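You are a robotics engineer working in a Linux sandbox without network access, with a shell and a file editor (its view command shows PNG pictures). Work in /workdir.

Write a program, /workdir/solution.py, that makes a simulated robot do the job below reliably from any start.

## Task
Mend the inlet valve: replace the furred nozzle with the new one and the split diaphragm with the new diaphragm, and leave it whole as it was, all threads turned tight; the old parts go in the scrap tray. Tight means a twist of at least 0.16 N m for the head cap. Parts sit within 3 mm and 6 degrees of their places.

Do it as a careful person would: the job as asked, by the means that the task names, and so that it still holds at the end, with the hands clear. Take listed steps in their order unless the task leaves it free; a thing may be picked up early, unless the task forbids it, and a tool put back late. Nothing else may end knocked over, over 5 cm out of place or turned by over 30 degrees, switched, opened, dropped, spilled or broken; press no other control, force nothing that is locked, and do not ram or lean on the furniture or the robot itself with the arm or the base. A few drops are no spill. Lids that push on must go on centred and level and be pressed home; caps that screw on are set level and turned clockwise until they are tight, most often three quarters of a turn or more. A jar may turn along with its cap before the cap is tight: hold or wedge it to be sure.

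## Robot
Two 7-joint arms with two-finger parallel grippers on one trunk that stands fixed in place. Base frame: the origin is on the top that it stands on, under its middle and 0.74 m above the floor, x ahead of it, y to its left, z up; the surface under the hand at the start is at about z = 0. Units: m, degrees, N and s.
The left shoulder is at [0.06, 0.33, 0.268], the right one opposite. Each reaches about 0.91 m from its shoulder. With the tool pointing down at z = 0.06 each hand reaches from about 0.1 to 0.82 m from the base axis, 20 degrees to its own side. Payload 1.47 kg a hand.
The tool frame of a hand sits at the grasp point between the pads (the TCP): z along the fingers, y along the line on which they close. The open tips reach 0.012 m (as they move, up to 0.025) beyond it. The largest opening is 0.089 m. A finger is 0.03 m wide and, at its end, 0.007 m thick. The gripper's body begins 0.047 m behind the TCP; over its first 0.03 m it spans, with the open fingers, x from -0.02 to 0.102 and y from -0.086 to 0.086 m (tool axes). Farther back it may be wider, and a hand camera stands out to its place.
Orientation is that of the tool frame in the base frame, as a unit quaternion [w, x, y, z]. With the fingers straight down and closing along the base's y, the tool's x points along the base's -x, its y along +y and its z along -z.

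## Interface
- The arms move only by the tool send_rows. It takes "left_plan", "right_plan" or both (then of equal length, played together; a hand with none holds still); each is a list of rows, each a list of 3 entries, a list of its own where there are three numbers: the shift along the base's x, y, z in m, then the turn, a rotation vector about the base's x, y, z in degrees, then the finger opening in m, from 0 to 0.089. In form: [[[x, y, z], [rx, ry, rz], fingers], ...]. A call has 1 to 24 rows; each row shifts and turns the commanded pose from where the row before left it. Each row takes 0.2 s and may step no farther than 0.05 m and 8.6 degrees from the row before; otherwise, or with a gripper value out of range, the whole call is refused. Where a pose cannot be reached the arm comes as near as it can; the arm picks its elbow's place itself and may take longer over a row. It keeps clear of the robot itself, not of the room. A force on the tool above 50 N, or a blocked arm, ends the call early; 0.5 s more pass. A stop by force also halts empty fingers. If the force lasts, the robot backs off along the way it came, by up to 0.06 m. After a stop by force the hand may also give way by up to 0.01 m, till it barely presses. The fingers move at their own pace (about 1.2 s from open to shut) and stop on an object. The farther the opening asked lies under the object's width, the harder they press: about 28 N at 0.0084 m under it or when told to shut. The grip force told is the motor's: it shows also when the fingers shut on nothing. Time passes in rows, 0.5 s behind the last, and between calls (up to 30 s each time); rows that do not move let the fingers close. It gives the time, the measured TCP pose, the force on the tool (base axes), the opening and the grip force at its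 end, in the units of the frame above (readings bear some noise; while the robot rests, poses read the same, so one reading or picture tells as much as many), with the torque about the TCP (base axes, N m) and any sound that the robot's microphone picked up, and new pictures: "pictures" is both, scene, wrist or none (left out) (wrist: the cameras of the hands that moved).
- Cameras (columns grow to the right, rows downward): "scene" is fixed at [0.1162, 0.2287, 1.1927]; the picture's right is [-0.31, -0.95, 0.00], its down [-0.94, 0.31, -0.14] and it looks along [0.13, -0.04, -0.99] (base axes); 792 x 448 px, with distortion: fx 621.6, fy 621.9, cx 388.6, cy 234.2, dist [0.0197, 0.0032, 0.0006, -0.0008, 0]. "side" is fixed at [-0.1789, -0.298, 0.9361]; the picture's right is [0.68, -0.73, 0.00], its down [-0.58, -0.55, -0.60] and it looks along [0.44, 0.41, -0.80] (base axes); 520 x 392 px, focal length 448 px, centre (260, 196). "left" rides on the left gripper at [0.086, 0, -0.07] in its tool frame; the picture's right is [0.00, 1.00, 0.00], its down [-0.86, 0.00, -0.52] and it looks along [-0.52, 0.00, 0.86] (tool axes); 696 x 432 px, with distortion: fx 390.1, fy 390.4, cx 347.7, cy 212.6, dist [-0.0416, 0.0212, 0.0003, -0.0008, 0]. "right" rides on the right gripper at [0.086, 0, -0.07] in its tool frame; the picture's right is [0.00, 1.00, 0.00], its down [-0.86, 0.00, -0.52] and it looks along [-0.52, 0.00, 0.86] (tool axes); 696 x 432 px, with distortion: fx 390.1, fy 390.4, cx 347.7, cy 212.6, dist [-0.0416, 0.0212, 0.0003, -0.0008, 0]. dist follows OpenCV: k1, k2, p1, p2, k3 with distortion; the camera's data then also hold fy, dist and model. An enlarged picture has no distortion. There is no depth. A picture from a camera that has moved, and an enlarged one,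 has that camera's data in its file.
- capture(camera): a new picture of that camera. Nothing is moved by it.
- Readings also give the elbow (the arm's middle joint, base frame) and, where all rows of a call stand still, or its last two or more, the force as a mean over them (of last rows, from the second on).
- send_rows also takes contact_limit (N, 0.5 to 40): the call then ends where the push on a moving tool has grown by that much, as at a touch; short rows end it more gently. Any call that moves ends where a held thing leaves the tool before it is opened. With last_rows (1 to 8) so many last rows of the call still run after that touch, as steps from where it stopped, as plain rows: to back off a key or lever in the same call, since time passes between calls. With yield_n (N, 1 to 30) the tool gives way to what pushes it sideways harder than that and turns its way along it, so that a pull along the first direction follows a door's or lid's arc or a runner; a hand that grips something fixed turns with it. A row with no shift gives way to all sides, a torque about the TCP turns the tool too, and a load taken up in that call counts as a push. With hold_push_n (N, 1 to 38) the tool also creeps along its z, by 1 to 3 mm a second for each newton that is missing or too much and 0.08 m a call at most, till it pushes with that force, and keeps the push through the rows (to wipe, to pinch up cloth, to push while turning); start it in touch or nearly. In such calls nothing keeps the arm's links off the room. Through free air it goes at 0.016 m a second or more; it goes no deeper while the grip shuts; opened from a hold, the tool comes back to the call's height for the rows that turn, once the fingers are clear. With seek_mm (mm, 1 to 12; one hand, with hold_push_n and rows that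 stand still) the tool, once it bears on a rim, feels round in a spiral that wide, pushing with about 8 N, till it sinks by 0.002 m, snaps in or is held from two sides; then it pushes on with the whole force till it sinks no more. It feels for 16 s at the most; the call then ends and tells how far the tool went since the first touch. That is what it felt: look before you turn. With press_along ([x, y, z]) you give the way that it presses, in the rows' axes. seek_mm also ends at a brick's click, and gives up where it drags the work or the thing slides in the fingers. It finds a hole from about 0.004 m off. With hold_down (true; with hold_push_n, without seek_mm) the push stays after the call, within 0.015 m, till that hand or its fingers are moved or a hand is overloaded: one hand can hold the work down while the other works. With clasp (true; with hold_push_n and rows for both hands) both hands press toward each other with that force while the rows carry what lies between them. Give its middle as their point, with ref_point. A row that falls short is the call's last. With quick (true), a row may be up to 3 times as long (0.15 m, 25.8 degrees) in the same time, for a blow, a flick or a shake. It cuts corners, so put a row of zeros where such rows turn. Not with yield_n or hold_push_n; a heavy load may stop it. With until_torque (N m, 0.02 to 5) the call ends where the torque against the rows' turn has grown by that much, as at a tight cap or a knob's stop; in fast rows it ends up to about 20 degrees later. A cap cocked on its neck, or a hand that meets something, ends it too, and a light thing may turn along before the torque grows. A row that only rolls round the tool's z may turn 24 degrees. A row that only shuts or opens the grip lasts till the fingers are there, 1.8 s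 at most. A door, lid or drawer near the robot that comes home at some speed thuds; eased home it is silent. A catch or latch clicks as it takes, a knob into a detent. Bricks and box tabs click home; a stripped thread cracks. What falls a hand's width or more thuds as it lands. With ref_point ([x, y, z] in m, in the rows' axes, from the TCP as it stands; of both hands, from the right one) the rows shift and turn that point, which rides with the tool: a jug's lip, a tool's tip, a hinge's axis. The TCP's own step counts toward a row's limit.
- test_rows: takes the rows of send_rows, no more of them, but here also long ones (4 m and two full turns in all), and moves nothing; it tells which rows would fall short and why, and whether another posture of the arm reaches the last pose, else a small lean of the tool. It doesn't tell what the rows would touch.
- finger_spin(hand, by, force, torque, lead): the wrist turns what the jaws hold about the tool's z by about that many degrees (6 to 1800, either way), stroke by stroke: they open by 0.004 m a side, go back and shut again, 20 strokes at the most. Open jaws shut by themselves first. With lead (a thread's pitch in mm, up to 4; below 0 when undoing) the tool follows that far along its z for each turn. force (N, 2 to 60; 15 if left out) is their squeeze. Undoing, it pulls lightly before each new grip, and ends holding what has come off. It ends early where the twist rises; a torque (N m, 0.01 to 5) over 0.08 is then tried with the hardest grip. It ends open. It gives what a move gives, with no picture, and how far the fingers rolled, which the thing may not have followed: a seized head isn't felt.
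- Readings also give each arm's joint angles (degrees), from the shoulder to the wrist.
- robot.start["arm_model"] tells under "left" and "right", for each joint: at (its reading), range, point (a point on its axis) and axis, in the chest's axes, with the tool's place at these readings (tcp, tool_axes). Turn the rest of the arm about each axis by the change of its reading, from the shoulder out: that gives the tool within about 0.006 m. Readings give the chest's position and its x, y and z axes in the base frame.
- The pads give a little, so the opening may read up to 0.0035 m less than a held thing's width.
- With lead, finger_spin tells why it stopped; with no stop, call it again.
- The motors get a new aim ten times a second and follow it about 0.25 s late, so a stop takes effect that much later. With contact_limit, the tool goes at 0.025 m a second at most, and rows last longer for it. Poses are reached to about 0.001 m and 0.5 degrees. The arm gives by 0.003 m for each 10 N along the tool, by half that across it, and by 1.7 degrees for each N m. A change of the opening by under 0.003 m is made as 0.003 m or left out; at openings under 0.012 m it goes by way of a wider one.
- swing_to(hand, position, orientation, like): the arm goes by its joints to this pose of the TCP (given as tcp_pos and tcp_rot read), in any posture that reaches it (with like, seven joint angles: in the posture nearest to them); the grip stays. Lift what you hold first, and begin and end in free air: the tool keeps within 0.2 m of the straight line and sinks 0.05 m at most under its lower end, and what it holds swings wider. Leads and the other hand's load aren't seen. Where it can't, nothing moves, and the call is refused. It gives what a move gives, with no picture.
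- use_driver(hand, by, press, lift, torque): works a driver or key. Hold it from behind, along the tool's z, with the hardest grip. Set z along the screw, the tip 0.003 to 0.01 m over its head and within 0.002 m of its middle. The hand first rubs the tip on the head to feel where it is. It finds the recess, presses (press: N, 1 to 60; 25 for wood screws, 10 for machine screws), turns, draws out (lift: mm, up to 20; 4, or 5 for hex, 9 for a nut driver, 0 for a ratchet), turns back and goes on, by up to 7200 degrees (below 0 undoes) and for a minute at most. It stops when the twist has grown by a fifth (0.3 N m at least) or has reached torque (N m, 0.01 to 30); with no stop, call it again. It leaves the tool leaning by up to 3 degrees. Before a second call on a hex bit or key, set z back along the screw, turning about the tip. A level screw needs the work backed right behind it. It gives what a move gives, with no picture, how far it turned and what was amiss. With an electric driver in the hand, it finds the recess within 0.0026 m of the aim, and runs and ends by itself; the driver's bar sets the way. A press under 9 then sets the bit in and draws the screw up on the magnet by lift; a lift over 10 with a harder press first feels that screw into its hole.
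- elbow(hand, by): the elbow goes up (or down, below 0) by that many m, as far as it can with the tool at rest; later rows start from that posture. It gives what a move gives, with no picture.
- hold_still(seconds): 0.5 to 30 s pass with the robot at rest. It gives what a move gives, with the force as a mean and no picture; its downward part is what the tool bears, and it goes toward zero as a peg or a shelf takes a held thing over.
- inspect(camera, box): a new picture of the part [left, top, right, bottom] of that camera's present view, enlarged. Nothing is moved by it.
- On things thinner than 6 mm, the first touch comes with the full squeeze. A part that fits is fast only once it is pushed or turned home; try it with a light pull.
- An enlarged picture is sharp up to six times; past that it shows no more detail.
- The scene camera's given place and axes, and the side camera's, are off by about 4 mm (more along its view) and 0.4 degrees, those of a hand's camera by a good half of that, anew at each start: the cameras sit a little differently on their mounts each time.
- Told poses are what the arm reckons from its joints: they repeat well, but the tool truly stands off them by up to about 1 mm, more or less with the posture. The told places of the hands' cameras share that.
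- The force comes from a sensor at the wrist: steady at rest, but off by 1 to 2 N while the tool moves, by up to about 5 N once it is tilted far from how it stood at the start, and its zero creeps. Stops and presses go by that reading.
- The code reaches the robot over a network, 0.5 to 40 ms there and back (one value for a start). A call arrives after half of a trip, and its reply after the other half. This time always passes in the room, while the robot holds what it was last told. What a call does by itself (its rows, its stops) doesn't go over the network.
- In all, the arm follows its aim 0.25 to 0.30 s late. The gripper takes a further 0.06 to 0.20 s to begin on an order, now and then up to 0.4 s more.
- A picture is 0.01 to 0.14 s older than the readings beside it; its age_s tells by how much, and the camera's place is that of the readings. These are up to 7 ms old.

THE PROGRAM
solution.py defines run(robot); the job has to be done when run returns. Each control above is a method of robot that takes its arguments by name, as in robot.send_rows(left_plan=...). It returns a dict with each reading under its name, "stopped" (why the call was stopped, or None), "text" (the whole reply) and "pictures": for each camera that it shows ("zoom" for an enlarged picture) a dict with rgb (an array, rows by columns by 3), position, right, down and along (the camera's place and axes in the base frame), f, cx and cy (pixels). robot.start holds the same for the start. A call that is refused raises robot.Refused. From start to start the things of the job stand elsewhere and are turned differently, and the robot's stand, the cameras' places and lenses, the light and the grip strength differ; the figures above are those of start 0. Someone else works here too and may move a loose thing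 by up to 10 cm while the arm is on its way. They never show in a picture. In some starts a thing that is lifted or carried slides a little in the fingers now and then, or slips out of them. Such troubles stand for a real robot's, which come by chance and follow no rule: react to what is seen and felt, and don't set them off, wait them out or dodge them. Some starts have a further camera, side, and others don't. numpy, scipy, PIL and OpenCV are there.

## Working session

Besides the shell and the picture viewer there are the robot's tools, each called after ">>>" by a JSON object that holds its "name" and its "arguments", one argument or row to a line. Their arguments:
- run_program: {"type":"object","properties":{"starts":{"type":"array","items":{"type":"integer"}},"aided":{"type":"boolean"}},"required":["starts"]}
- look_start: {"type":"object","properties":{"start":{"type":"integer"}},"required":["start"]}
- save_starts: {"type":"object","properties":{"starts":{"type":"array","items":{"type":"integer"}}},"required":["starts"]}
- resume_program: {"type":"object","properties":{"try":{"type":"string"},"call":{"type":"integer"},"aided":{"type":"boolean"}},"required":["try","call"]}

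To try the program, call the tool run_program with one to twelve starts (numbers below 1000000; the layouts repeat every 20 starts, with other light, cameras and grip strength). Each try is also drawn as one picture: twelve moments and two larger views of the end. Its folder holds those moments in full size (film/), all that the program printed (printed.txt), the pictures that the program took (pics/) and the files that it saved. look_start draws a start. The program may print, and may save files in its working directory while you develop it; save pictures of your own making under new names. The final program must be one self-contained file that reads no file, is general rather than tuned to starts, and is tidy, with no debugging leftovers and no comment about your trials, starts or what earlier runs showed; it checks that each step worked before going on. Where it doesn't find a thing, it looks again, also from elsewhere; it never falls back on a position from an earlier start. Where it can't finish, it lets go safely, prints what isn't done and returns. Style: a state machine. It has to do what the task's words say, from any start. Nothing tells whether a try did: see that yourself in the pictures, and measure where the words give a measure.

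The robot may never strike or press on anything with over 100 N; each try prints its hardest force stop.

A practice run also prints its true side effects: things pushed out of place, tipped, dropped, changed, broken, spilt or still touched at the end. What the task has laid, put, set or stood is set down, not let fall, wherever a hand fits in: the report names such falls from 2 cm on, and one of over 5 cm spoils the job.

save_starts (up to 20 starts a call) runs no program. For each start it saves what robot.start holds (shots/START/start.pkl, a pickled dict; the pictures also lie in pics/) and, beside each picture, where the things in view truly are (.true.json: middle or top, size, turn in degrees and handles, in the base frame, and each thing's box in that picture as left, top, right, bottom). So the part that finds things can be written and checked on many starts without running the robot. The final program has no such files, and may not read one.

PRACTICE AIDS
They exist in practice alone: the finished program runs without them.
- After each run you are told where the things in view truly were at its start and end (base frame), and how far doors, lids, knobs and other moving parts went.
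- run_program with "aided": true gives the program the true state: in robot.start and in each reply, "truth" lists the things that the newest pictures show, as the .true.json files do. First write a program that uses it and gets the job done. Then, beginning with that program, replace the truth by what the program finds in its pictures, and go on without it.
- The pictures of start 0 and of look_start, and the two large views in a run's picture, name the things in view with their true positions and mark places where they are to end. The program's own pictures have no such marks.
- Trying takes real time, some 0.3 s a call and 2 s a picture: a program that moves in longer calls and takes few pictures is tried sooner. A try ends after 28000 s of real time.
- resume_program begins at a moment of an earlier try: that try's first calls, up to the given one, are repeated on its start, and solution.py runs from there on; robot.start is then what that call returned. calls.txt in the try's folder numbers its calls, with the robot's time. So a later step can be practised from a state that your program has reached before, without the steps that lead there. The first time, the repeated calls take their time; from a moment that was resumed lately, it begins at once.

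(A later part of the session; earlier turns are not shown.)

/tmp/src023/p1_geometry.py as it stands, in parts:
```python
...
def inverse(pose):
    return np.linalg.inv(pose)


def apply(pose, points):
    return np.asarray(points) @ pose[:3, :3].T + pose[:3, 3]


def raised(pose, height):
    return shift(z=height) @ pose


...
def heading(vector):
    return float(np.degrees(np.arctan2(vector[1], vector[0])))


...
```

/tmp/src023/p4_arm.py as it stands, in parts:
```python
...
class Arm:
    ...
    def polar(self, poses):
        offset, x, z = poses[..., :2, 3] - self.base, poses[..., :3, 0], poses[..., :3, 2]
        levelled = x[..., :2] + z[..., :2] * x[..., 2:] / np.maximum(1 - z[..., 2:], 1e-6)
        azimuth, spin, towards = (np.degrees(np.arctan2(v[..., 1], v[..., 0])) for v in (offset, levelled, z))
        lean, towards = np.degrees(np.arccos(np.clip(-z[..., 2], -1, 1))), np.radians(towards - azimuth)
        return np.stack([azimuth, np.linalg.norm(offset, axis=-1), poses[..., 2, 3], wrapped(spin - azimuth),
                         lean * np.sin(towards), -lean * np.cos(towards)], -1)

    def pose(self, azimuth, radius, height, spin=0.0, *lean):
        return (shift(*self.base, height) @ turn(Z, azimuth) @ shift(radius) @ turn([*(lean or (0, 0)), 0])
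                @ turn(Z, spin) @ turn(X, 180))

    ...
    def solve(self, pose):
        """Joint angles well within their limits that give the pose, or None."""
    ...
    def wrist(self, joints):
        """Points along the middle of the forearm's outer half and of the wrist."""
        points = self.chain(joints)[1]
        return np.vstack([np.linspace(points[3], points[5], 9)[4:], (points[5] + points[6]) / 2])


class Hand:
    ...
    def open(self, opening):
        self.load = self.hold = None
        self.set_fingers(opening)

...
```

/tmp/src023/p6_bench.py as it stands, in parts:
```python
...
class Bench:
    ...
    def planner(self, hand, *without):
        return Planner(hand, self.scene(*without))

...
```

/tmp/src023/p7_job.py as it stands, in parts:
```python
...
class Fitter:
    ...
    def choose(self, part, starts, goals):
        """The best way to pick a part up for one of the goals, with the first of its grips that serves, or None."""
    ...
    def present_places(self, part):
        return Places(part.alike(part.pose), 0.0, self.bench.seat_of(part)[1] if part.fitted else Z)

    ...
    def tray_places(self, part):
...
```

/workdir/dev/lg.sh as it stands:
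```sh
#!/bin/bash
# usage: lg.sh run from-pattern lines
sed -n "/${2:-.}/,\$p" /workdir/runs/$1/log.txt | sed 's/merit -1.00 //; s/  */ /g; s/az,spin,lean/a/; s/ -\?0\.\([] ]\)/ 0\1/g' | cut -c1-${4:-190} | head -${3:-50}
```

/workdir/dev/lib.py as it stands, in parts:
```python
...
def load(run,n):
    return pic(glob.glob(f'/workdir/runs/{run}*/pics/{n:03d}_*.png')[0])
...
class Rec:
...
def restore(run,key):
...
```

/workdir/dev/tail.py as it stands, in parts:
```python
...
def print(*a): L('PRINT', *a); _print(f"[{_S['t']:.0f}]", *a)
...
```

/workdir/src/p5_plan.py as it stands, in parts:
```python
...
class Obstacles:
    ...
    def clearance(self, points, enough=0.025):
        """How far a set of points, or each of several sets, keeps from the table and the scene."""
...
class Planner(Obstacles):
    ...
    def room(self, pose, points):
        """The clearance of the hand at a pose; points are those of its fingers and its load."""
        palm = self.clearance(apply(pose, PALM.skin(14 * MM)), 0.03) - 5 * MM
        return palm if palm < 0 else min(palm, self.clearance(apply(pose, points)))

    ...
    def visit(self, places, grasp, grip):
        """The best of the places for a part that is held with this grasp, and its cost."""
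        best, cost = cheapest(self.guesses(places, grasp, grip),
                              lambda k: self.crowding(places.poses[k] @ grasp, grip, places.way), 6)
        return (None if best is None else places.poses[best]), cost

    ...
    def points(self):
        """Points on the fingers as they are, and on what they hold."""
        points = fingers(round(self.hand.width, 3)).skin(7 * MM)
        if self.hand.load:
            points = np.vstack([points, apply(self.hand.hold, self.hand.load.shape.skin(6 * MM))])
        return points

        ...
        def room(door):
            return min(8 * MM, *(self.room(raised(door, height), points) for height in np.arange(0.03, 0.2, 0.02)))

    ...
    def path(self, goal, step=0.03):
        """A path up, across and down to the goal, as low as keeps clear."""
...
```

>>> {"name": "run_program", "arguments": {
  "starts": [60,61,62,63,66,67,68,69,70,71,107,109],
  "aided": true
}}

```text
start 60: the program ran to its end; ended at 1040 s after 599 calls; force stops 1, the hardest at 50 N; side effects: none; picture: runs/023_start60/film.png
truly, at the start (base frame, m): new nozzle middle [0.488, 0.216, 0.014], turned -126.0 degrees; new diaphragm middle [0.261, 0.242, 0.007], turned 151.0 degrees; float arm middle [0.33, 0.077, 0.147], turned -90.0 degrees; pivot pin middle [0.327, 0.115, 0.177], turned -90.0 degrees; head cap middle [0.33, 0.175, 0.141], turned -90.0 degrees; scrap tray top [0.253, -0.181, 0.004], turned -88.0 degrees; leaflet middle [0.52, 0.473, 0.133], turned -89.0 degrees; spares block middle [0.267, 0.378, 0.009], turned -100.0 degrees
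truly, at the end (base frame, m): new nozzle middle [0.33, 0.174, 0.127], turned -96.0 degrees; new diaphragm middle [0.33, 0.175, 0.148], turned 77.0 degrees; float arm middle [0.331, 0.077, 0.147], turned -90.0 degrees; pivot pin middle [0.327, 0.115, 0.177], turned 92.0 degrees; head cap middle [0.33, 0.175, 0.142], turned -45.0 degrees; furred nozzle middle [0.255, -0.216, 0.018], turned -1.0 degrees; split diaphragm middle [0.264, -0.144, 0.013], turned -73.0 degrees; scrap tray top [0.253, -0.18, 0.004], turned -88.0 degrees; leaflet middle [0.52, 0.473, 0.133], turned -89.0 degrees
[128] Could not put the pivot pin aside: the pivot pin slipped out of the fingers.
[341] Could not put the head cap aside: the head cap slipped out of the fingers.
[392] Could not put the split diaphragm in the scrap tray: the split diaphragm slipped out of the fingers.
[433] Could not put the split diaphragm in the scrap tray: the right hand met something on its way.
[924] Could not fit the float arm: the float arm is not where it was.
[1040] The valve is mended.

start 61: the program ran to its end; ended at 785 s after 479 calls; force stops 0; side effects: none; picture: runs/023_start61/film.png
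truly, at the start (base frame, m): new nozzle middle [0.383, 0.048, 0.014], turned 74.0 degrees; new diaphragm middle [0.263, 0.045, 0.007], turned -54.0 degrees; float arm middle [0.28, -0.123, 0.147], turned -90.0 degrees; pivot pin middle [0.277, -0.085, 0.177], turned -90.0 degrees; head cap middle [0.28, -0.025, 0.141], turned -90.0 degrees; scrap tray top [0.197, -0.349, 0.004], turned -108.0 degrees; leaflet middle [0.531, 0.16, 0.133], turned -90.0 degrees; spares block middle [0.317, 0.182, 0.009], turned -116.0 degrees; scrap tray middle [0.197, -0.349, 0.015], turned -108.0 degrees
truly, at the end (base frame, m): new nozzle middle [0.28, -0.025, 0.127], turned 89.0 degrees; seat ring middle [0.28, -0.025, 0.133], turned -56.0 degrees; new diaphragm middle [0.123, 0.385, 0.007], turned -17.0 degrees; float arm middle [0.455, -0.275, 0.037], turned -135.0 degrees; pivot pin middle [0.435, -0.156, 0.007], turned -60.0 degrees; head cap middle [0.58, -0.321, 0.029], turned -148.0 degrees; furred nozzle middle [0.197, -0.387, 0.018], turned -180.0 degrees; split diaphragm middle [0.219, -0.318, 0.011], turned -151.0 degrees; scrap tray top [0.197, -0.349, 0.004], turned -108.0 degrees
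[298] Could not put the head cap aside: the head cap slipped out of the fingers.
[364] Could not put the seat ring aside: the seat ring slipped out of the fingers.
[494] Could not fit the new diaphragm: the new diaphragm slipped out of the fingers.
[630] Could not fit the new diaphragm: no grip suits the new diaphragm as it is.
[630] Could not put the new diaphragm aside: no grip suits the new diaphragm as it is.
[630] Could not push the new diaphragm into the open: no hand gets behind the new diaphragm.
[650] Could not fit the new diaphragm: no grip suits the new diaphragm as it is.
[650] Could not put the new diaphragm aside: no grip suits the new diaphragm as it is.
[650] Could not push the new diaphragm into the open: no hand gets behind the new diaphragm.
[670] Could not fit the new diaphragm: no grip suits the new diaphragm as it is.
[670] Could not put the new diaphragm aside: no grip suits the new diaphragm as it is.
[670] Could not push the new diaphragm into the open: no hand gets behind the new diaphragm.
[692] Could not fit the new diaphragm: no grip suits the new diaphragm as it is.
[692] Could not put the new diaphragm aside: no grip suits the new diaphragm as it is.
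[692] Could not push the new diaphragm into the open: no hand gets behind the new diaphragm.
[711] Could not fit the new diaphragm: no grip suits the new diaphragm as it is.
[711] Could not put the new diaphragm aside: no grip suits the new diaphragm as it is.
[711] Could not push the new diaphragm into the open: no hand gets behind the new diaphragm.
[733] Could not fit the new diaphragm: no grip suits the new diaphragm as it is.
[733] Could not put the new diaphragm aside: no grip suits the new diaphragm as it is.
[733] Could not push the new diaphragm into the open: no hand gets behind the new diaphragm.
[752] Could not fit the new diaphragm: no grip suits the new diaphragm as it is.
[752] Could not put the new diaphragm aside: no grip suits the new diaphragm as it is.
[752] Could not push the new diaphragm into the open: no hand gets behind the new diaphragm.
[785] Not done: fit the new diaphragm; fit the head cap; fit the float arm; fit the pivot pin; tighten the head cap.

start 62: the program ran to its end; ended at 633 s after 326 calls; force stops 0; side effects: iv diaphragm old was dropped, not set down; picture: runs/023_start62/film.png
truly, at the start (base frame, m): new nozzle middle [0.34, 0.242, 0.014], turned 163.0 degrees; new diaphragm middle [0.337, 0.122, 0.011], turned 99.0 degrees; float arm middle [0.28, 0.027, 0.147], turned -90.0 degrees; pivot pin middle [0.277, 0.065, 0.177], turned -90.0 degrees; head cap middle [0.28, 0.125, 0.141], turned -90.0 degrees; scrap tray top [0.247, -0.257, 0.004], turned -81.0 degrees; leaflet middle [0.576, 0.427, 0.133], turned -84.0 degrees
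truly, at the end (base frame, m): new nozzle middle [0.34, 0.242, 0.014], turned 163.0 degrees; seat ring middle [0.28, 0.125, 0.133], turned -90.0 degrees; new diaphragm middle [0.336, 0.125, 0.011], turned 106.0 degrees; float arm middle [0.371, 0.04, 0.027], turned -106.0 degrees; pivot pin middle [0.477, 0.119, 0.007], turned -120.0 degrees; head cap middle [0.349, 0.371, 0.029], turned -45.0 degrees; furred nozzle middle [0.28, 0.125, 0.127], turned -90.0 degrees; split diaphragm middle [0.32, 0.028, 0.015], turned 146.0 degrees; scrap tray top [0.247, -0.257, 0.004], turned -81.0 degrees
[155] Could not put the float arm aside: the float arm slipped out of the fingers.
[375] Could not put the split diaphragm in the scrap tray: the split diaphragm slipped out of the fingers.
[401] Could not put the split diaphragm in the scrap tray: no grip suits the split diaphragm as it is.
[401] Could not put the split diaphragm aside: no grip suits the split diaphragm as it is.
[401] Could not push the split diaphragm into the open: no hand gets behind the split diaphragm.
[436] Could not put the split diaphragm in the scrap tray: no grip suits the split diaphragm as it is.
[436] Could not put the split diaphragm aside: no grip suits the split diaphragm as it is.
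[436] Could not push the split diaphragm into the open: no hand gets behind the split diaphragm.
[467] Could not put the split diaphragm in the scrap tray: no grip suits the split diaphragm as it is.
[467] Could not put the split diaphragm aside: no grip suits the split diaphragm as it is.
[467] Could not push the split diaphragm into the open: no hand gets behind the split diaphragm.
[495] Could not put the split diaphragm in the scrap tray: no grip suits the split diaphragm as it is.
[495] Could not put the split diaphragm aside: no grip suits the split diaphragm as it is.
[495] Could not push the split diaphragm into the open: no hand gets behind the split diaphragm.
[527] Could not put the split diaphragm in the scrap tray: no grip suits the split diaphragm as it is.
[527] Could not put the split diaphragm aside: no grip suits the split diaphragm as it is.
[527] Could not push the split diaphragm into the open: no hand gets behind the split diaphragm.
[558] Could not put the split diaphragm in the scrap tray: no grip suits the split diaphragm as it is.
[558] Could not put the split diaphragm aside: no grip suits the split diaphragm as it is.
[558] Could not push the split diaphragm into the open: no hand gets behind the split diaphragm.
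[593] Could not put the split diaphragm in the scrap tray: no grip suits the split diaphragm as it is.
[593] Could not put the split diaphragm aside: no grip suits the split diaphragm as it is.
[593] Could not push the split diaphragm into the open: no hand gets behind the split diaphragm.
[633] Not done: put the furred nozzle in the scrap tray; put the split diaphragm in the scrap tray; fit the new nozzle; fit the new diaphragm; fit the head cap; fit the float arm; fit the pivot pin; tighten the head cap.

start 63: the program ran to its end; ended at 1000 s after 622 calls; force stops 0; side effects: none; picture: runs/023_start63/film.png
truly, at the start (base frame, m): new nozzle middle [0.432, -0.035, 0.014], turned -51.0 degrees; new diaphragm middle [0.254, -0.015, 0.007], turned -65.0 degrees; float arm middle [0.33, -0.023, 0.147], turned -90.0 degrees; pivot pin middle [0.327, 0.015, 0.177], turned -90.0 degrees; head cap middle [0.33, 0.075, 0.141], turned -90.0 degrees; scrap tray top [0.397, -0.235, 0.004], turned -55.0 degrees; leaflet middle [0.593, 0.243, 0.133], turned -96.0 degrees; spares block middle [0.217, 0.12, 0.009], turned -99.0 degrees; scrap tray middle [0.397, -0.235, 0.015], turned -55.0 degrees
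truly, at the end (base frame, m): new nozzle middle [0.33, 0.076, 0.127], turned -38.0 degrees; new diaphragm middle [0.33, 0.075, 0.148], turned 156.0 degrees; float arm middle [0.331, -0.023, 0.147], turned -90.0 degrees; pivot pin middle [0.327, 0.016, 0.177], turned 92.0 degrees; head cap middle [0.33, 0.075, 0.141], turned -80.0 degrees; furred nozzle middle [0.428, -0.257, 0.018], turned -134.0 degrees; split diaphragm middle [0.386, -0.198, 0.011], turned -121.0 degrees; scrap tray top [0.397, -0.234, 0.004], turned -55.0 degrees
[120] Could not put the pivot pin aside: the pivot pin slipped out of the fingers.
[323] Could not put the head cap aside: the head cap slipped out of the fingers.
[517] Could not fit the new diaphragm: the new diaphragm slipped out of the fingers.
[532] Could not fit the new diaphragm: no grip suits the new diaphragm as it is.
[580] Could not fit the new diaphragm: no grip suits the new diaphragm as it is.
[580] Could not put the new diaphragm aside: the right hand cannot reach its goal.
[624] Could not fit the new diaphragm: no grip suits the new diaphragm as it is.
[1000] The valve is mended.

start 66: the program ran to its end; ended at 1055 s after 635 calls; force stops 0; side effects: iv nozzle old was dropped, not set down; picture: runs/023_start66/film.png
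truly, at the start (base frame, m): new nozzle middle [0.193, 0.054, 0.014], turned 110.0 degrees; new diaphragm middle [0.267, 0.128, 0.007], turned 75.0 degrees; float arm middle [0.33, 0.077, 0.147], turned -90.0 degrees; pivot pin middle [0.327, 0.115, 0.177], turned -90.0 degrees; head cap middle [0.33, 0.175, 0.141], turned -90.0 degrees; scrap tray top [0.45, -0.175, 0.004], turned -98.0 degrees; spares block middle [0.194, 0.339, 0.009], turned -69.0 degrees; scrap tray middle [0.45, -0.175, 0.015], turned -98.0 degrees
truly, at the end (base frame, m): new nozzle middle [0.33, 0.174, 0.127], turned 125.0 degrees; new diaphragm middle [0.331, 0.175, 0.148], turned 165.0 degrees; float arm middle [0.331, 0.077, 0.147], turned -90.0 degrees; pivot pin middle [0.327, 0.115, 0.177], turned -92.0 degrees; head cap middle [0.33, 0.175, 0.142], turned 24.0 degrees; furred nozzle middle [0.414, -0.225, 0.012], turned 116.0 degrees; split diaphragm middle [0.444, -0.137, 0.011], turned -106.0 degrees; scrap tray top [0.45, -0.175, 0.004], turned -98.0 degrees; leaflet middle [0.521, 0.479, 0.133], turned -74.0 degrees
[161] Could not put the float arm aside: the float arm slipped out of the fingers.
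[442] Could not put the furred nozzle in the scrap tray: the furred nozzle slipped out of the fingers.
[600] Could not fit the seat ring: the seat ring slipped out of the fingers.
[691] Could not fit the new diaphragm: the new diaphragm slipped out of the fingers.
[1056] The valve is mended.

start 67: the program ran to its end; ended at 1101 s after 648 calls; force stops 0; side effects: iv nozzle old was dropped, not set down; picture: runs/023_start67/film.png
truly, at the start (base frame, m): new nozzle middle [0.51, 0.004, 0.014], turned 95.0 degrees; new diaphragm middle [0.212, 0.272, 0.015], turned -88.0 degrees; float arm middle [0.33, -0.023, 0.147], turned -90.0 degrees; pivot pin middle [0.327, 0.015, 0.177], turned -90.0 degrees; head cap middle [0.33, 0.075, 0.141], turned -90.0 degrees; scrap tray top [0.233, -0.29, 0.004], turned -81.0 degrees
truly, at the end (base frame, m): new nozzle middle [0.33, 0.075, 0.127], turned 125.0 degrees; new diaphragm middle [0.33, 0.075, 0.148], turned 176.0 degrees; float arm middle [0.331, -0.023, 0.147], turned -90.0 degrees; pivot pin middle [0.327, 0.015, 0.177], turned 80.0 degrees; head cap middle [0.33, 0.075, 0.142], turned 140.0 degrees; furred nozzle middle [0.258, -0.311, 0.012], turned 161.0 degrees; split diaphragm middle [0.24, -0.252, 0.011], turned -31.0 degrees; scrap tray top [0.234, -0.29, 0.004], turned -81.0 degrees
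[153] Could not put the float arm aside: the float arm slipped out of the fingers.
[405] Could not put the seat ring aside: the seat ring slipped out of the fingers.
[452] Could not put the furred nozzle in the scrap tray: the furred nozzle slipped out of the fingers.
[549] Could not fit the new diaphragm: no grip suits the new diaphragm as it is.
[682] Could not fit the head cap: the head cap slipped out of the fingers.
[930] Could not fit the float arm: no grip suits the float arm as it is.
[1024] Could not fit the pivot pin: the pivot pin is not where it was.
[1101] The valve is mended.

start 68: the program ran to its end; ended at 904 s after 552 calls; force stops 0; side effects: none; picture: runs/023_start68/film.png
truly, at the start (base frame, m): new nozzle middle [0.165, 0.222, 0.014], turned 88.0 degrees; new diaphragm middle [0.081, 0.193, 0.007], turned -164.0 degrees; float arm middle [0.18, -0.123, 0.147], turned -90.0 degrees; pivot pin middle [0.177, -0.085, 0.177], turned -90.0 degrees; head cap middle [0.18, -0.025, 0.141], turned -90.0 degrees; scrap tray top [0.201, -0.351, 0.004], turned -82.0 degrees; leaflet middle [0.422, 0.221, 0.133], turned -70.0 degrees; scrap tray middle [0.201, -0.351, 0.015], turned -82.0 degrees
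truly, at the end (base frame, m): new nozzle middle [0.18, -0.026, 0.127], turned 149.0 degrees; new diaphragm middle [0.18, -0.024, 0.148], turned -157.0 degrees; float arm middle [0.181, -0.123, 0.147], turned -90.0 degrees; pivot pin middle [0.177, -0.085, 0.177], turned 85.0 degrees; head cap middle [0.18, -0.025, 0.142], turned -81.0 degrees; furred nozzle middle [0.21, -0.314, 0.018], turned -150.0 degrees; split diaphragm middle [0.219, -0.385, 0.011], turned -166.0 degrees; scrap tray top [0.201, -0.351, 0.004], turned -82.0 degrees
[134] Could not put the pivot pin aside: the pivot pin slipped out of the fingers.
[821] Could not fit the pivot pin: no grip suits the pivot pin as it is.
[904] The valve is mended.

start 69: the program ran to its end; ended at 763 s after 405 calls; force stops 0; side effects: none; picture: runs/023_start69/film.png
truly, at the start (base frame, m): new nozzle middle [0.105, -0.006, 0.014], turned 78.0 degrees; new diaphragm middle [0.143, -0.162, 0.007], turned 126.0 degrees; float arm middle [0.23, -0.123, 0.147], turned -90.0 degrees; pivot pin middle [0.227, -0.085, 0.177], turned -90.0 degrees; head cap middle [0.23, -0.025, 0.141], turned -90.0 degrees; scrap tray top [0.316, -0.355, 0.004], turned -100.0 degrees; scrap tray middle [0.316, -0.355, 0.015], turned -100.0 degrees
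truly, at the end (base frame, m): new nozzle middle [0.23, -0.025, 0.127], turned 89.0 degrees; seat ring middle [0.23, -0.025, 0.133], turned -91.0 degrees; new diaphragm middle [0.225, -0.109, 0.017], turned -106.0 degrees; float arm middle [0.493, -0.378, 0.037], turned -87.0 degrees; pivot pin middle [0.327, 0.096, 0.007], turned 60.0 degrees; head cap middle [0.413, -0.155, 0.029], turned -119.0 degrees; furred nozzle middle [0.321, -0.393, 0.018], turned -165.0 degrees; split diaphragm middle [0.335, -0.322, 0.011], turned -162.0 degrees; scrap tray top [0.316, -0.355, 0.004], turned -100.0 degrees
[160] Could not put the float arm aside: the float arm slipped out of the fingers.
[355] Could not put the split diaphragm in the scrap tray: the split diaphragm slipped out of the fingers.
[560] Could not fit the new diaphragm: the new diaphragm slipped out of the fingers.
[572] Could not fit the new diaphragm: no grip suits the new diaphragm as it is.
[572] Could not put the new diaphragm aside: no grip suits the new diaphragm as it is.
[622] Could not fit the new diaphragm: no grip suits the new diaphragm as it is.
[622] Could not put the new diaphragm aside: no grip suits the new diaphragm as it is.
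[676] Could not fit the new diaphragm: no grip suits the new diaphragm as it is.
[676] Could not put the new diaphragm aside: no grip suits the new diaphragm as it is.
[706] Could not push the new diaphragm into the open: no clear path for the right hand.
[706] Could not fit the new diaphragm: no grip suits the new diaphragm as it is.
[706] Could not put the new diaphragm aside: no grip suits the new diaphragm as it is.
[720] Could not push the new diaphragm into the open: no clear path for the right hand.
[720] Could not fit the new diaphragm: no grip suits the new diaphragm as it is.
[720] Could not put the new diaphragm aside: no grip suits the new diaphragm as it is.
[730] Could not push the new diaphragm into the open: no clear path for the right hand.
[730] Could not fit the new diaphragm: no grip suits the new diaphragm as it is.
[730] Could not put the new diaphragm aside: no grip suits the new diaphragm as it is.
[744] Could not push the new diaphragm into the open: no clear path for the right hand.
[744] Could not fit the new diaphragm: no grip suits the new diaphragm as it is.
[744] Could not put the new diaphragm aside: no grip suits the new diaphragm as it is.
[755] Could not push the new diaphragm into the open: no clear path for the right hand.
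[763] Not done: fit the new diaphragm; fit the head cap; fit the float arm; fit the pivot pin; tighten the head cap.

start 70: the program ran to its end; ended at 905 s after 542 calls; force stops 0; side effects: none; picture: runs/023_start70/film.png
truly, at the start (base frame, m): new nozzle middle [0.192, 0.202, 0.014], turned 0.0 degrees; new diaphragm middle [0.404, 0.104, 0.007], turned 118.0 degrees; float arm middle [0.33, 0.077, 0.147], turned -90.0 degrees; pivot pin middle [0.327, 0.115, 0.177], turned -90.0 degrees; head cap middle [0.33, 0.175, 0.141], turned -90.0 degrees; scrap tray top [0.181, -0.096, 0.004], turned -67.0 degrees; spares block middle [0.227, 0.317, 0.009], turned -79.0 degrees
truly, at the end (base frame, m): new nozzle middle [0.329, 0.175, 0.127], turned -15.0 degrees; new diaphragm middle [0.33, 0.175, 0.148], turned 105.0 degrees; float arm middle [0.331, 0.077, 0.147], turned -90.0 degrees; pivot pin middle [0.327, 0.115, 0.177], turned -89.0 degrees; head cap middle [0.33, 0.175, 0.142], turned -9.0 degrees; furred nozzle middle [0.205, -0.123, 0.018], turned 119.0 degrees; split diaphragm middle [0.178, -0.059, 0.011], turned -135.0 degrees; scrap tray top [0.181, -0.097, 0.004], turned -67.0 degrees
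[563] Could not fit the head cap: the head cap is not where it was.
[904] The valve is mended.

start 71: the program ran to its end; ended at 1096 s after 667 calls; force stops 0; side effects: none; picture: runs/023_start71/film.png
truly, at the start (base frame, m): new nozzle middle [0.346, -0.074, 0.008], turned 90.0 degrees; new diaphragm middle [0.174, -0.086, 0.007], turned 53.0 degrees; float arm middle [0.28, -0.073, 0.147], turned -90.0 degrees; pivot pin middle [0.277, -0.035, 0.177], turned -90.0 degrees; head cap middle [0.28, 0.025, 0.141], turned -90.0 degrees; scrap tray top [0.231, -0.282, 0.004], turned -89.0 degrees; spares block middle [0.294, 0.161, 0.009], turned -89.0 degrees; scrap tray middle [0.231, -0.282, 0.015], turned -89.0 degrees; leaflet middle [0.549, 0.239, 0.133], turned -89.0 degrees
truly, at the end (base frame, m): new diaphragm middle [0.28, 0.025, 0.148], turned 53.0 degrees; float arm middle [0.28, -0.073, 0.147], turned -90.0 degrees; pivot pin middle [0.277, -0.035, 0.177], turned 94.0 degrees; head cap middle [0.28, 0.025, 0.142], turned -80.0 degrees; furred nozzle middle [0.246, -0.317, 0.018], turned -150.0 degrees; split diaphragm middle [0.244, -0.246, 0.011], turned -136.0 degrees; scrap tray top [0.231, -0.282, 0.004], turned -89.0 degrees
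[118] Could not put the pivot pin aside: the pivot pin slipped out of the fingers.
[421] Could not fit the new nozzle: no grip suits the new nozzle as it is.
[451] Could not put the new nozzle aside: the new nozzle slipped out of the fingers.
[500] Could not fit the new nozzle: no grip suits the new nozzle as it is.
[650] Could not fit the head cap: the head cap slipped out of the fingers.
[667] Could not fit the head cap: no grip suits the head cap as it is.
[729] Could not fit the head cap: the right hand cannot reach its goal.
[995] Could not fit the pivot pin: the pivot pin is not where it was.
[1096] The valve is mended.

start 107: the program ran to its end; ended at 901 s after 548 calls; force stops 0; side effects: none; picture: runs/023_start107/film.png
truly, at the start (base frame, m): new nozzle middle [0.51, 0.005, 0.014], turned 95.0 degrees; new diaphragm middle [0.212, 0.272, 0.015], turned -88.0 degrees; float arm middle [0.33, -0.023, 0.147], turned -90.0 degrees; pivot pin middle [0.327, 0.015, 0.177], turned -90.0 degrees; head cap middle [0.33, 0.075, 0.141], turned -90.0 degrees; scrap tray top [0.234, -0.29, 0.004], turned -81.0 degrees; leaflet middle [0.59, 0.327, 0.133], turned -79.0 degrees; spares block middle [0.263, 0.275, 0.009], turned -115.0 degrees
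truly, at the end (base frame, m): new nozzle middle [0.33, 0.076, 0.127], turned 125.0 degrees; new diaphragm middle [0.331, 0.075, 0.148], turned -178.0 degrees; float arm middle [0.331, -0.023, 0.147], turned -90.0 degrees; pivot pin middle [0.327, 0.015, 0.177], turned -91.0 degrees; head cap middle [0.33, 0.075, 0.142], turned -52.0 degrees; furred nozzle middle [0.252, -0.324, 0.018], turned 112.0 degrees; split diaphragm middle [0.241, -0.252, 0.011], turned -31.0 degrees; scrap tray top [0.234, -0.29, 0.004], turned -81.0 degrees
[472] Could not fit the new diaphragm: no grip suits the new diaphragm as it is.
[901] The valve is mended.

start 109: the program ran to its end; ended at 832 s after 520 calls; force stops 0; side effects: none; picture: runs/023_start109/film.png
truly, at the start (base frame, m): new nozzle middle [0.105, -0.006, 0.014], turned 78.0 degrees; new diaphragm middle [0.143, -0.162, 0.007], turned 126.0 degrees; float arm middle [0.23, -0.123, 0.147], turned -90.0 degrees; pivot pin middle [0.227, -0.085, 0.177], turned -90.0 degrees; head cap middle [0.23, -0.025, 0.141], turned -90.0 degrees; scrap tray top [0.316, -0.355, 0.004], turned -100.0 degrees; scrap tray middle [0.316, -0.355, 0.015], turned -100.0 degrees
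truly, at the end (base frame, m): new nozzle middle [0.23, -0.026, 0.127], turned 79.0 degrees; new diaphragm middle [0.231, -0.024, 0.148], turned 108.0 degrees; float arm middle [0.231, -0.123, 0.147], turned -90.0 degrees; pivot pin middle [0.227, -0.085, 0.177], turned -91.0 degrees; head cap middle [0.23, -0.025, 0.142], turned -96.0 degrees; furred nozzle middle [0.324, -0.392, 0.018], turned -163.0 degrees; split diaphragm middle [0.336, -0.322, 0.011], turned -151.0 degrees; scrap tray top [0.316, -0.355, 0.004], turned -100.0 degrees
[832] The valve is mended.
```

```bash
cd /workdir; dev/lg.sh 023_start60 "DROP split" 26 210; echo; grep -h "seated pivot" runs/023_start6[78]/log.txt | sed 's/.*err/err/'; echo; dev/lg.sh 023_start69 "DROP new dia" 60 170 | grep -v "stage\|PRINT\|choose.*None" | head -44
```

```text
 387.9 c224 73s DROP split diaphragm at [330.2 87.7 209.5] row 5/20
 388.9 c225 73s SOUND heard thud
 391.6 c227 73s last fit #93 sup 0.93 share 0.90 moved [-0.6 -0.4 0 0. 0 0. ]
 391.6 c227 73s PRINT Could not put the split diaphragm in the scrap tray: the split diaphragm slipped out of the fingers.
 391.6 c227 73s == FIND split diaphragm
 395.1 c231 74s examine split diaphragm [484.3 86.3 6.5]
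 405.9 c239 78s examined split diaphragm True #94.. 50:0.07 172:0.80 16:0.46 172:0.81 172:0.81 164:0.60 169:0.67 142:0.23 172:0.81 8:0.53 [10 fits, best 0.91] err [-0.3 -0.6 0.7] tilt 172/172 yaw 179.8|-143/172
 405.9 c239 78s == SCRAP split diaphragm
 405.9 c239 87s choose split diaphragm right p=[481.7 81.8 37. ] a=[ 44. -37. -17. -16.] hold [-14.5 0 25.8] pitch 150 w32 cost 1.0
 423.9 c243 88s sight_loose split diaphragm #104 sup 0.95 share 1.00 merit 0.95 moved [-0.4 0.1 0 0. 0 0.1] err [-0.7 -0.5 0.7] tilt 172/172 yaw 179.9|-143/172.0
 429.4 c246 88s closed split diaphragm w=27.2 F=[-0.1 -0.9 1. ]
 430.6 c247 88s place right p=[ 261.1 -206.6 34. ] a=[32. 4. 4. 15.] tilt 135
 433.1 c249 88s STOP stopped in row 9 (right hand): the force on the tool passed its limit at 50 N (the readings are from after the stop); the commanded pose is now the measured one
 433.1 c249 88s last fit #104 sup 0.95 share 1.00 merit 0.95 moved [-0.4 0.1 0 0. 0 0.1]
 433.1 c249 88s PRINT Could not put the split diaphragm in the scrap tray: the right hand met something on its way.
 433.1 c249 88s == PUT_ASIDE split diaphragm
 433.1 c249 93s stage split diaphragm None
 433.1 c249 100s stage split diaphragm right p=[ 511.4 -115.2 32. ] a=[ 25. 5. 5. -60.] hold [-16.8 0 17.1] pitch 75 w32 cost 4.3
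 433.1 c249 100s place right p=[ 534.9 -101.7 30. ] a=[26. 10. 2. 15.] tilt 135
 448.1 c253 100s sight_load split diaphragm #105 sup 0.93 share 0.98 moved [ 0.2 0.1 -0.5 0 0. 0 ] err [-0. -0.6 0.2] tilt 135/136 yaw -149.4|-150/-160.0 
 452.6 c255 100s feel True left [0.6 0.3 6.1] F [-0.2 0.9 0.5] right p=[ 535.5 -101.4 30.1] a=[26. 10. 2. 15.]
 456.4 c259 100s sight_loose split diaphragm #106 sup 0.96 share 1.00 merit 0.96 moved [0.4 0.9 0 0. 0 0.2] err [-0.6 -0.1 -0.2] tilt 135/134 yaw -149.8|-150/-163.0
 456.4 c259 100s == SCRAP split diaphragm
 456.4 c259 104s choose split diaphragm right p=[ 520.5 -109.3 29.3] a=[26. 5. 0 0.] hold [-3.5 0 20.5] pitch 135 w32 cost 0.4
 463.6 c263 104s sight_loose split diaphragm #107 sup 0.95 share 1.00 merit 0.95 moved [ 0.1 -0.3 0 0. 0 0.7] err [-0.5 -0.3 -0.2] tilt 135/134 yaw -149.0|-149/-163.0
 470.3 c266 104s closed split diaphragm w=27.2 F=[-0.1 0.4 0.2]

err [ 0.8 -0.1  0. ] tilt 90/93 yaw 0.0|0/80.0
err [ 0.1 -0.2  0. ] tilt 90/93 yaw -0.5|-0/80.0
err [-87.  -34.5 170. ] tilt 90/90 yaw 0.3|0/115.0
err [0.7 0.3 0. ] tilt 90/94 yaw 0.3|0/85.0
err [ 0.6 -0.2  0. ] tilt 90/94 yaw 0.4|0/85.0

 556.1 c345 75s DROP new diaphragm at [ 156.8 -136.9 215. ] row 8/14
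 557.4 c346 75s SOUND heard thud
 560.1 c348 75s last fit #119 sup 0.90 share 1.00 merit 0.90 moved [0.7 0.4 0 0. 0 0. ]
 560.1 c348 75s == FIND new diaphragm
 564.6 c352 76s examine new diaphragm [ 219.1 -113.2 6.5]
 572.3 c360 82s examined new diaphragm True #120.. 135:0.61 135:0.45 135:0.64 135:0.65 135:0.35 135:0.28 8:0.21 156:0.21 [14 fits, best 0.83] err [-0.7 -0.2 -2.2] tilt 13
 572.3 c360 82s == FIT new diaphragm
 572.3 c360 84s last fit #133 sup 0.29 share 1.00 merit 0.21 moved [ 1.4 3.6 0.1 -24.3 -1.1 0 ]
 572.3 c360 84s == PUT_ASIDE new diaphragm
 572.3 c360 90s last fit #133 sup 0.29 share 1.00 merit 0.21 moved [ 1.4 3.6 0.1 -24.3 -1.1 0 ]
 572.3 c360 90s == PUSH new diaphragm
 572.3 c360 92s push ('right p=[ 278.4 -102.5 44.1] a=[ 46. -116. 49. 43.]', array([-42.3, -15.4])) 0.852915539073213
 572.3 c360 95s push ('left p=[ 261. -141.5 35.2] a=[-67. 7. -52. 14.]', array([-22.5, 39. ])) 4.216049760512807
 599.6 c364 96s feel False left [-0.5 0.6 0.1] F [-0.5 0.9 0.1] right p=[ 277.9 -101.9 44.2] a=[ 46. -116. 49. 43.]
 602.5 c365 96s feel False left [-0.5 0.1 0.7] F [-0.1 0.9 0.4] right p=[ 235.7 -117.8 44.8] a=[ 50. -121. 52. 39.]
 604.4 c366 96s == FIND new diaphragm
 612.0 c371 96s examine new diaphragm [265. -96.4 6.5]
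 622.0 c379 108s examined new diaphragm True #134.. 32:0.33 33:0.33 150:0.42 31:0.32 31:0.30 9:0.29 166:0.29 142:0.43 149:0.43 142:0.43 147:0.41 135:0.70 [37 fits, best 0
 622.0 c379 108s == FIT new diaphragm
 622.0 c379 109s last fit #170 sup 0.69 share 1.00 merit 0.69 moved [-0. -0.1 2.5 0 0. -0.1]
 622.0 c379 109s == PUT_ASIDE new diaphragm
 622.0 c379 113s last fit #170 sup 0.69 share 1.00 merit 0.69 moved [-0. -0.1 2.5 0 0. -0.1]
 622.0 c379 113s == PUSH new diaphragm
 622.0 c379 115s push ('right p=[ 157.7 -124.7 34.9] a=[ 65. -45. -60. -25.]', array([42.3, 15.4])) 2.7762289282284573
 622.0 c379 118s push ('left p=[ 164.8 -130.9 37.5] a=[-77. -83. 40. 5.]', array([42.3, 15.4])) 5.017906237887923
 655.7 c384 118s feel False left [-0.1 0.5 0.7] F [ 0 -0.2 -0.1] right p=[ 157.6 -124.2 35.6] a=[ 65. -45. -60. -25.]
 658.7 c385 118s feel True left [-6. -1.8 0.3] F [ 0.2 -0.2 0 ] right p=[ 194. -111.1 35.2] a=[ 59. -39. -57. -31.]
 660.3 c386 118s == FIND new diaphragm
 666.4 c390 118s examine new diaphragm [ 231.4 -114.3 6.5]
 675.8 c398 133s examined new diaphragm True #171.. 169:0.42 161:0.40 0:0.36 14:0.36 160:0.39 143:0.34 143:0.29 145:0.34 147:0.34 135:0.74 135:0.74 [38 fits, best 0.74] e
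 675.8 c398 133s == FIT new diaphragm
 675.8 c398 134s last fit #208 sup 0.73 share 1.00 merit 0.73 moved [-0.2 0 1.2 0 0. 0.4]
 675.8 c398 134s == PUT_ASIDE new diaphragm
 675.8 c398 140s last fit #208 sup 0.73 share 1.00 merit 0.73 moved [-0.2 0 1.2 0 0. 0.4]
 675.8 c398 140s == PUSH new diaphragm
 675.8 c398 144s push ('right p=[ 169.3 -119.7 34.9] a=[ 63. -43. -59. -27.]', array([42.3, 15.4])) 2.1133355619757586
 675.8 c398 148s push None inf
 706.5 c399 148s last fit #208 sup 0.73 share 1.00 merit 0.73 moved [-0.2 0 1.2 0 0. 0.4]
 706.5 c399 148s == FIT new diaphragm
```

```bash
cd /workdir; cat > /tmp/q.py <<'E'
exec(open('/workdir/dev/lib.py').read())
job=restore('023_start60','PUT_ASIDE split diaphragm'); b=job.bench; h=b.hands[0]
print('aim',h.aim[:3,3]*1000,h.arm.polar(h.aim))
for t in b.things: print(t.name, None if t.pose is None else (t.middle*1000).round(), t.pose is not None and round(heading(t.pose[:3,0])))
R=Rec('023_start60'); T=R.f[104]['truth']
for k in ('float arm','head cap','pivot pin'): print(k,T[k]['centre'],T[k]['yaw'],R.f[107]['truth'][k]['centre'],R.f[107]['truth'][k]['yaw'])
S=pickle.load(open('/workdir/runs/023_start60/snaps.pkl','rb'))
job2=restore('023_start60',239); b2=job2.bench; f=job2.fitter; p=b2.old_diaphragm
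pk=f.choose(p,f.present_places(p),f.tray_places(p)); h2=pk.hand; p.grip=pk.grip
h2.aim=raised(pk.tool,0.01); h2.load,h2.hold=p,inverse(pk.tool)@pk.start; h2.width=0.027
place,_=b2.planner(h2).visit(f.tray_places(p),inverse(h2.hold),p.grip)
pl=b2.planner(h2); path=pl.path(raised(place@inverse(h2.hold),0.035))
for q in path[:14]:
    j=h2.arm.solve(q); print((q[:3,3]*1000).round(),h2.arm.polar(q)[[0,3,4,5]].round(),round(pl.room(q,pl.points())*1000),j is not None and round(pl.clearance(h2.arm.wrist(j),0.2)*1000))
for k in (133,170,208): print(Rec('023_start69').f[k]['truth']['new diaphragm'])
E
python3 /tmp/q.py; grep "examined new dia" runs/023_start69/log.txt | sed 's/.*\] err/err/'
```

```text
aim [384.5 -75.5  69. ] [ 38.1    0.41   0.07 -16.86  -7.4   -0.8 ]
valve [330.  91.  92.] 0
scrap tray [ 253. -180.   15.] 93
spares block [265. 378.   9.] 80
leaflet [517. 476. 132.] -88
wall [825.   0. 500.] 0
furred nozzle [329. 175. 126.] 0
new nozzle [487. 216.  14.] 0
seat ring [329. 175. 133.] 0
split diaphragm [478.  79.   8.] 180
new diaphragm [260. 242.   7.] 89
head cap [411. 216.  30.] 0
float arm [306. 622.  37.] -105
pivot pin [468.  68.   6.] -77
float arm [0.307, 0.623, 0.037] -105.0 [0.307, 0.623, 0.037] -105.0
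head cap [0.412, 0.215, 0.029] -23.0 [0.412, 0.215, 0.029] -23.0
pivot pin [0.467, 0.066, 0.006] 26.0 [0.467, 0.067, 0.006] 26.0
[482.  82.  70.] [ 44. -37. -17. -16.] 23 106
[482.  82.  94.] [ 44. -37. -17. -16.] 25 121
[469.  56.  94.] [ 43. -34. -16. -14.] 25 133
[455.  30.  94.] [ 42. -31. -14. -11.] 25 147
[441.   6.  94.] [ 41. -29. -13.  -9.] 25 162
[426. -19.  94.] [ 40. -26. -12.  -7.] 25 177
[410. -42.  94.] [ 39. -23. -10.  -4.] 20 183
[394. -65.  94.] [ 38. -20.  -9.  -2.] 12 190
[377. -87.  94.] [ 37. -18.  -8.   1.] 13 184
[ 359. -109.   94.] [ 36. -15.  -6.   3.] 25 173
[ 341. -130.   94.] [ 35. -12.  -5.   5.] 25 163
[ 322. -150.   94.] [ 34. -10.  -4.   8.] 25 154
[ 302. -170.   94.] [34. -7. -2. 10.] 25 144
[ 282. -189.   94.] [33. -4. -1. 13.] 25 132
{'name': 'new diaphragm', 'centre': [0.225, -0.112, 0.017], 'size': [0.032, 0.032, 0.013], 'yaw': -137.0, 'tilt': 134, 'foot_top_z': [-0.004, 0.037]}
{'name': 'new diaphragm', 'centre': [0.213, -0.113, 0.017], 'size': [0.032, 0.032, 0.013], 'yaw': -108.0, 'tilt': 134, 'foot_top_z': [-0.001, 0.035]}
{'name': 'new diaphragm', 'centre': [0.225, -0.109, 0.017], 'size': [0.032, 0.032, 0.013], 'yaw': -106.0, 'tilt': 134, 'foot_top_z': [-0.004, 0.037]}
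err [-0.2 -0.  -0.5] tilt 0/0 yaw 132.3|132/126.0
err [-0.7 -0.2 -2.2] tilt 135/134 yaw -94.4|86/-137.0
err [ 0.6  0.7 -2.2] tilt 135/134 yaw -121.6|58/-108.0
err [-0.4  0.9 -2.2] tilt 135/134 yaw -149.5|30/-106.0
```

```bash
cd /workdir; cat >> /tmp/q.py <<'E'
print('at 69')
for q in path[4:11]:
    q=q.copy(); q[2,3]=0.069
    pts=apply(q,pl.points()); d=np.array([pl.clearance(x[None]) for x in pts]); k=d.argmin()
    print((q[:3,3]*1000).round(),round(pl.room(q,pl.points())*1000),'nearest tool pt',(pl.points()[k]*1000).round(),(pts[k]*1000).round())
print(pl.room(h2.aim,pl.points()),pl.room(path[-1],pl.points()))
E
python3 /tmp/q.py | sed -n '/at 69/,$p'; grep -h "cal\|locate" runs/023_start60/log.txt | cut -c1-150; ls runs/023_start60/film
```

```text
at 69
[441.   6.  69.] 11 nearest tool pt [-15. -16. -14.] [420.  18.  77.]
[426. -19.  69.] 11 nearest tool pt [-15. -16. -14.] [405.  -6.  78.]
[410. -42.  69.] 10 nearest tool pt [-10. -61. -56.] [375.  18. 114.]
[394. -65.  69.] 1 nearest tool pt [-10. -61. -49.] [360.  -5. 108.]
[377. -87.  69.] 10 nearest tool pt [  3. -61. -49.] [356. -24. 110.]
[ 359. -109.   69.] 25 nearest tool pt [-15. -16. -14.] [339. -98.  82.]
[ 341. -130.   69.] 17 nearest tool pt [-22.  -4.  29.] [ 318. -139.   42.]
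0.0020079453594937227 0.024999999999999998
  21.1 c16     1s  calibrate left #0 sup 0.86 share 0.88 merit -1.00 moved [-2.8  1.8  1.2 -0.  -0.  -0.1] [  5.6 -16.1]
  41.2 c30     2s  calibrate right #1 sup 0.89 share 0.94 merit -1.00 moved [-0.5 -1.3  2.5  0.1  0.  -0.1] [  6.7 -18.2]
  41.2 c30    10s  locate valve True [329.1 176. ] valve err [-0.9  1. ] yaw 0.32
  41.2 c30    15s  locate leaflet True [517.4 476.2] 
  41.2 c30    22s  locate scrap tray True [ 253.4 -180.4] 
  41.2 c30    26s  locate spares block True [264.7 377.7] 
00_0s.png
01_40s.png
02_92s.png
03_138s.png
04_175s.png
05_241s.png
06_301s.png
07_445s.png
08_552s.png
09_764s.png
10_897s.png
11_1040s.png
```

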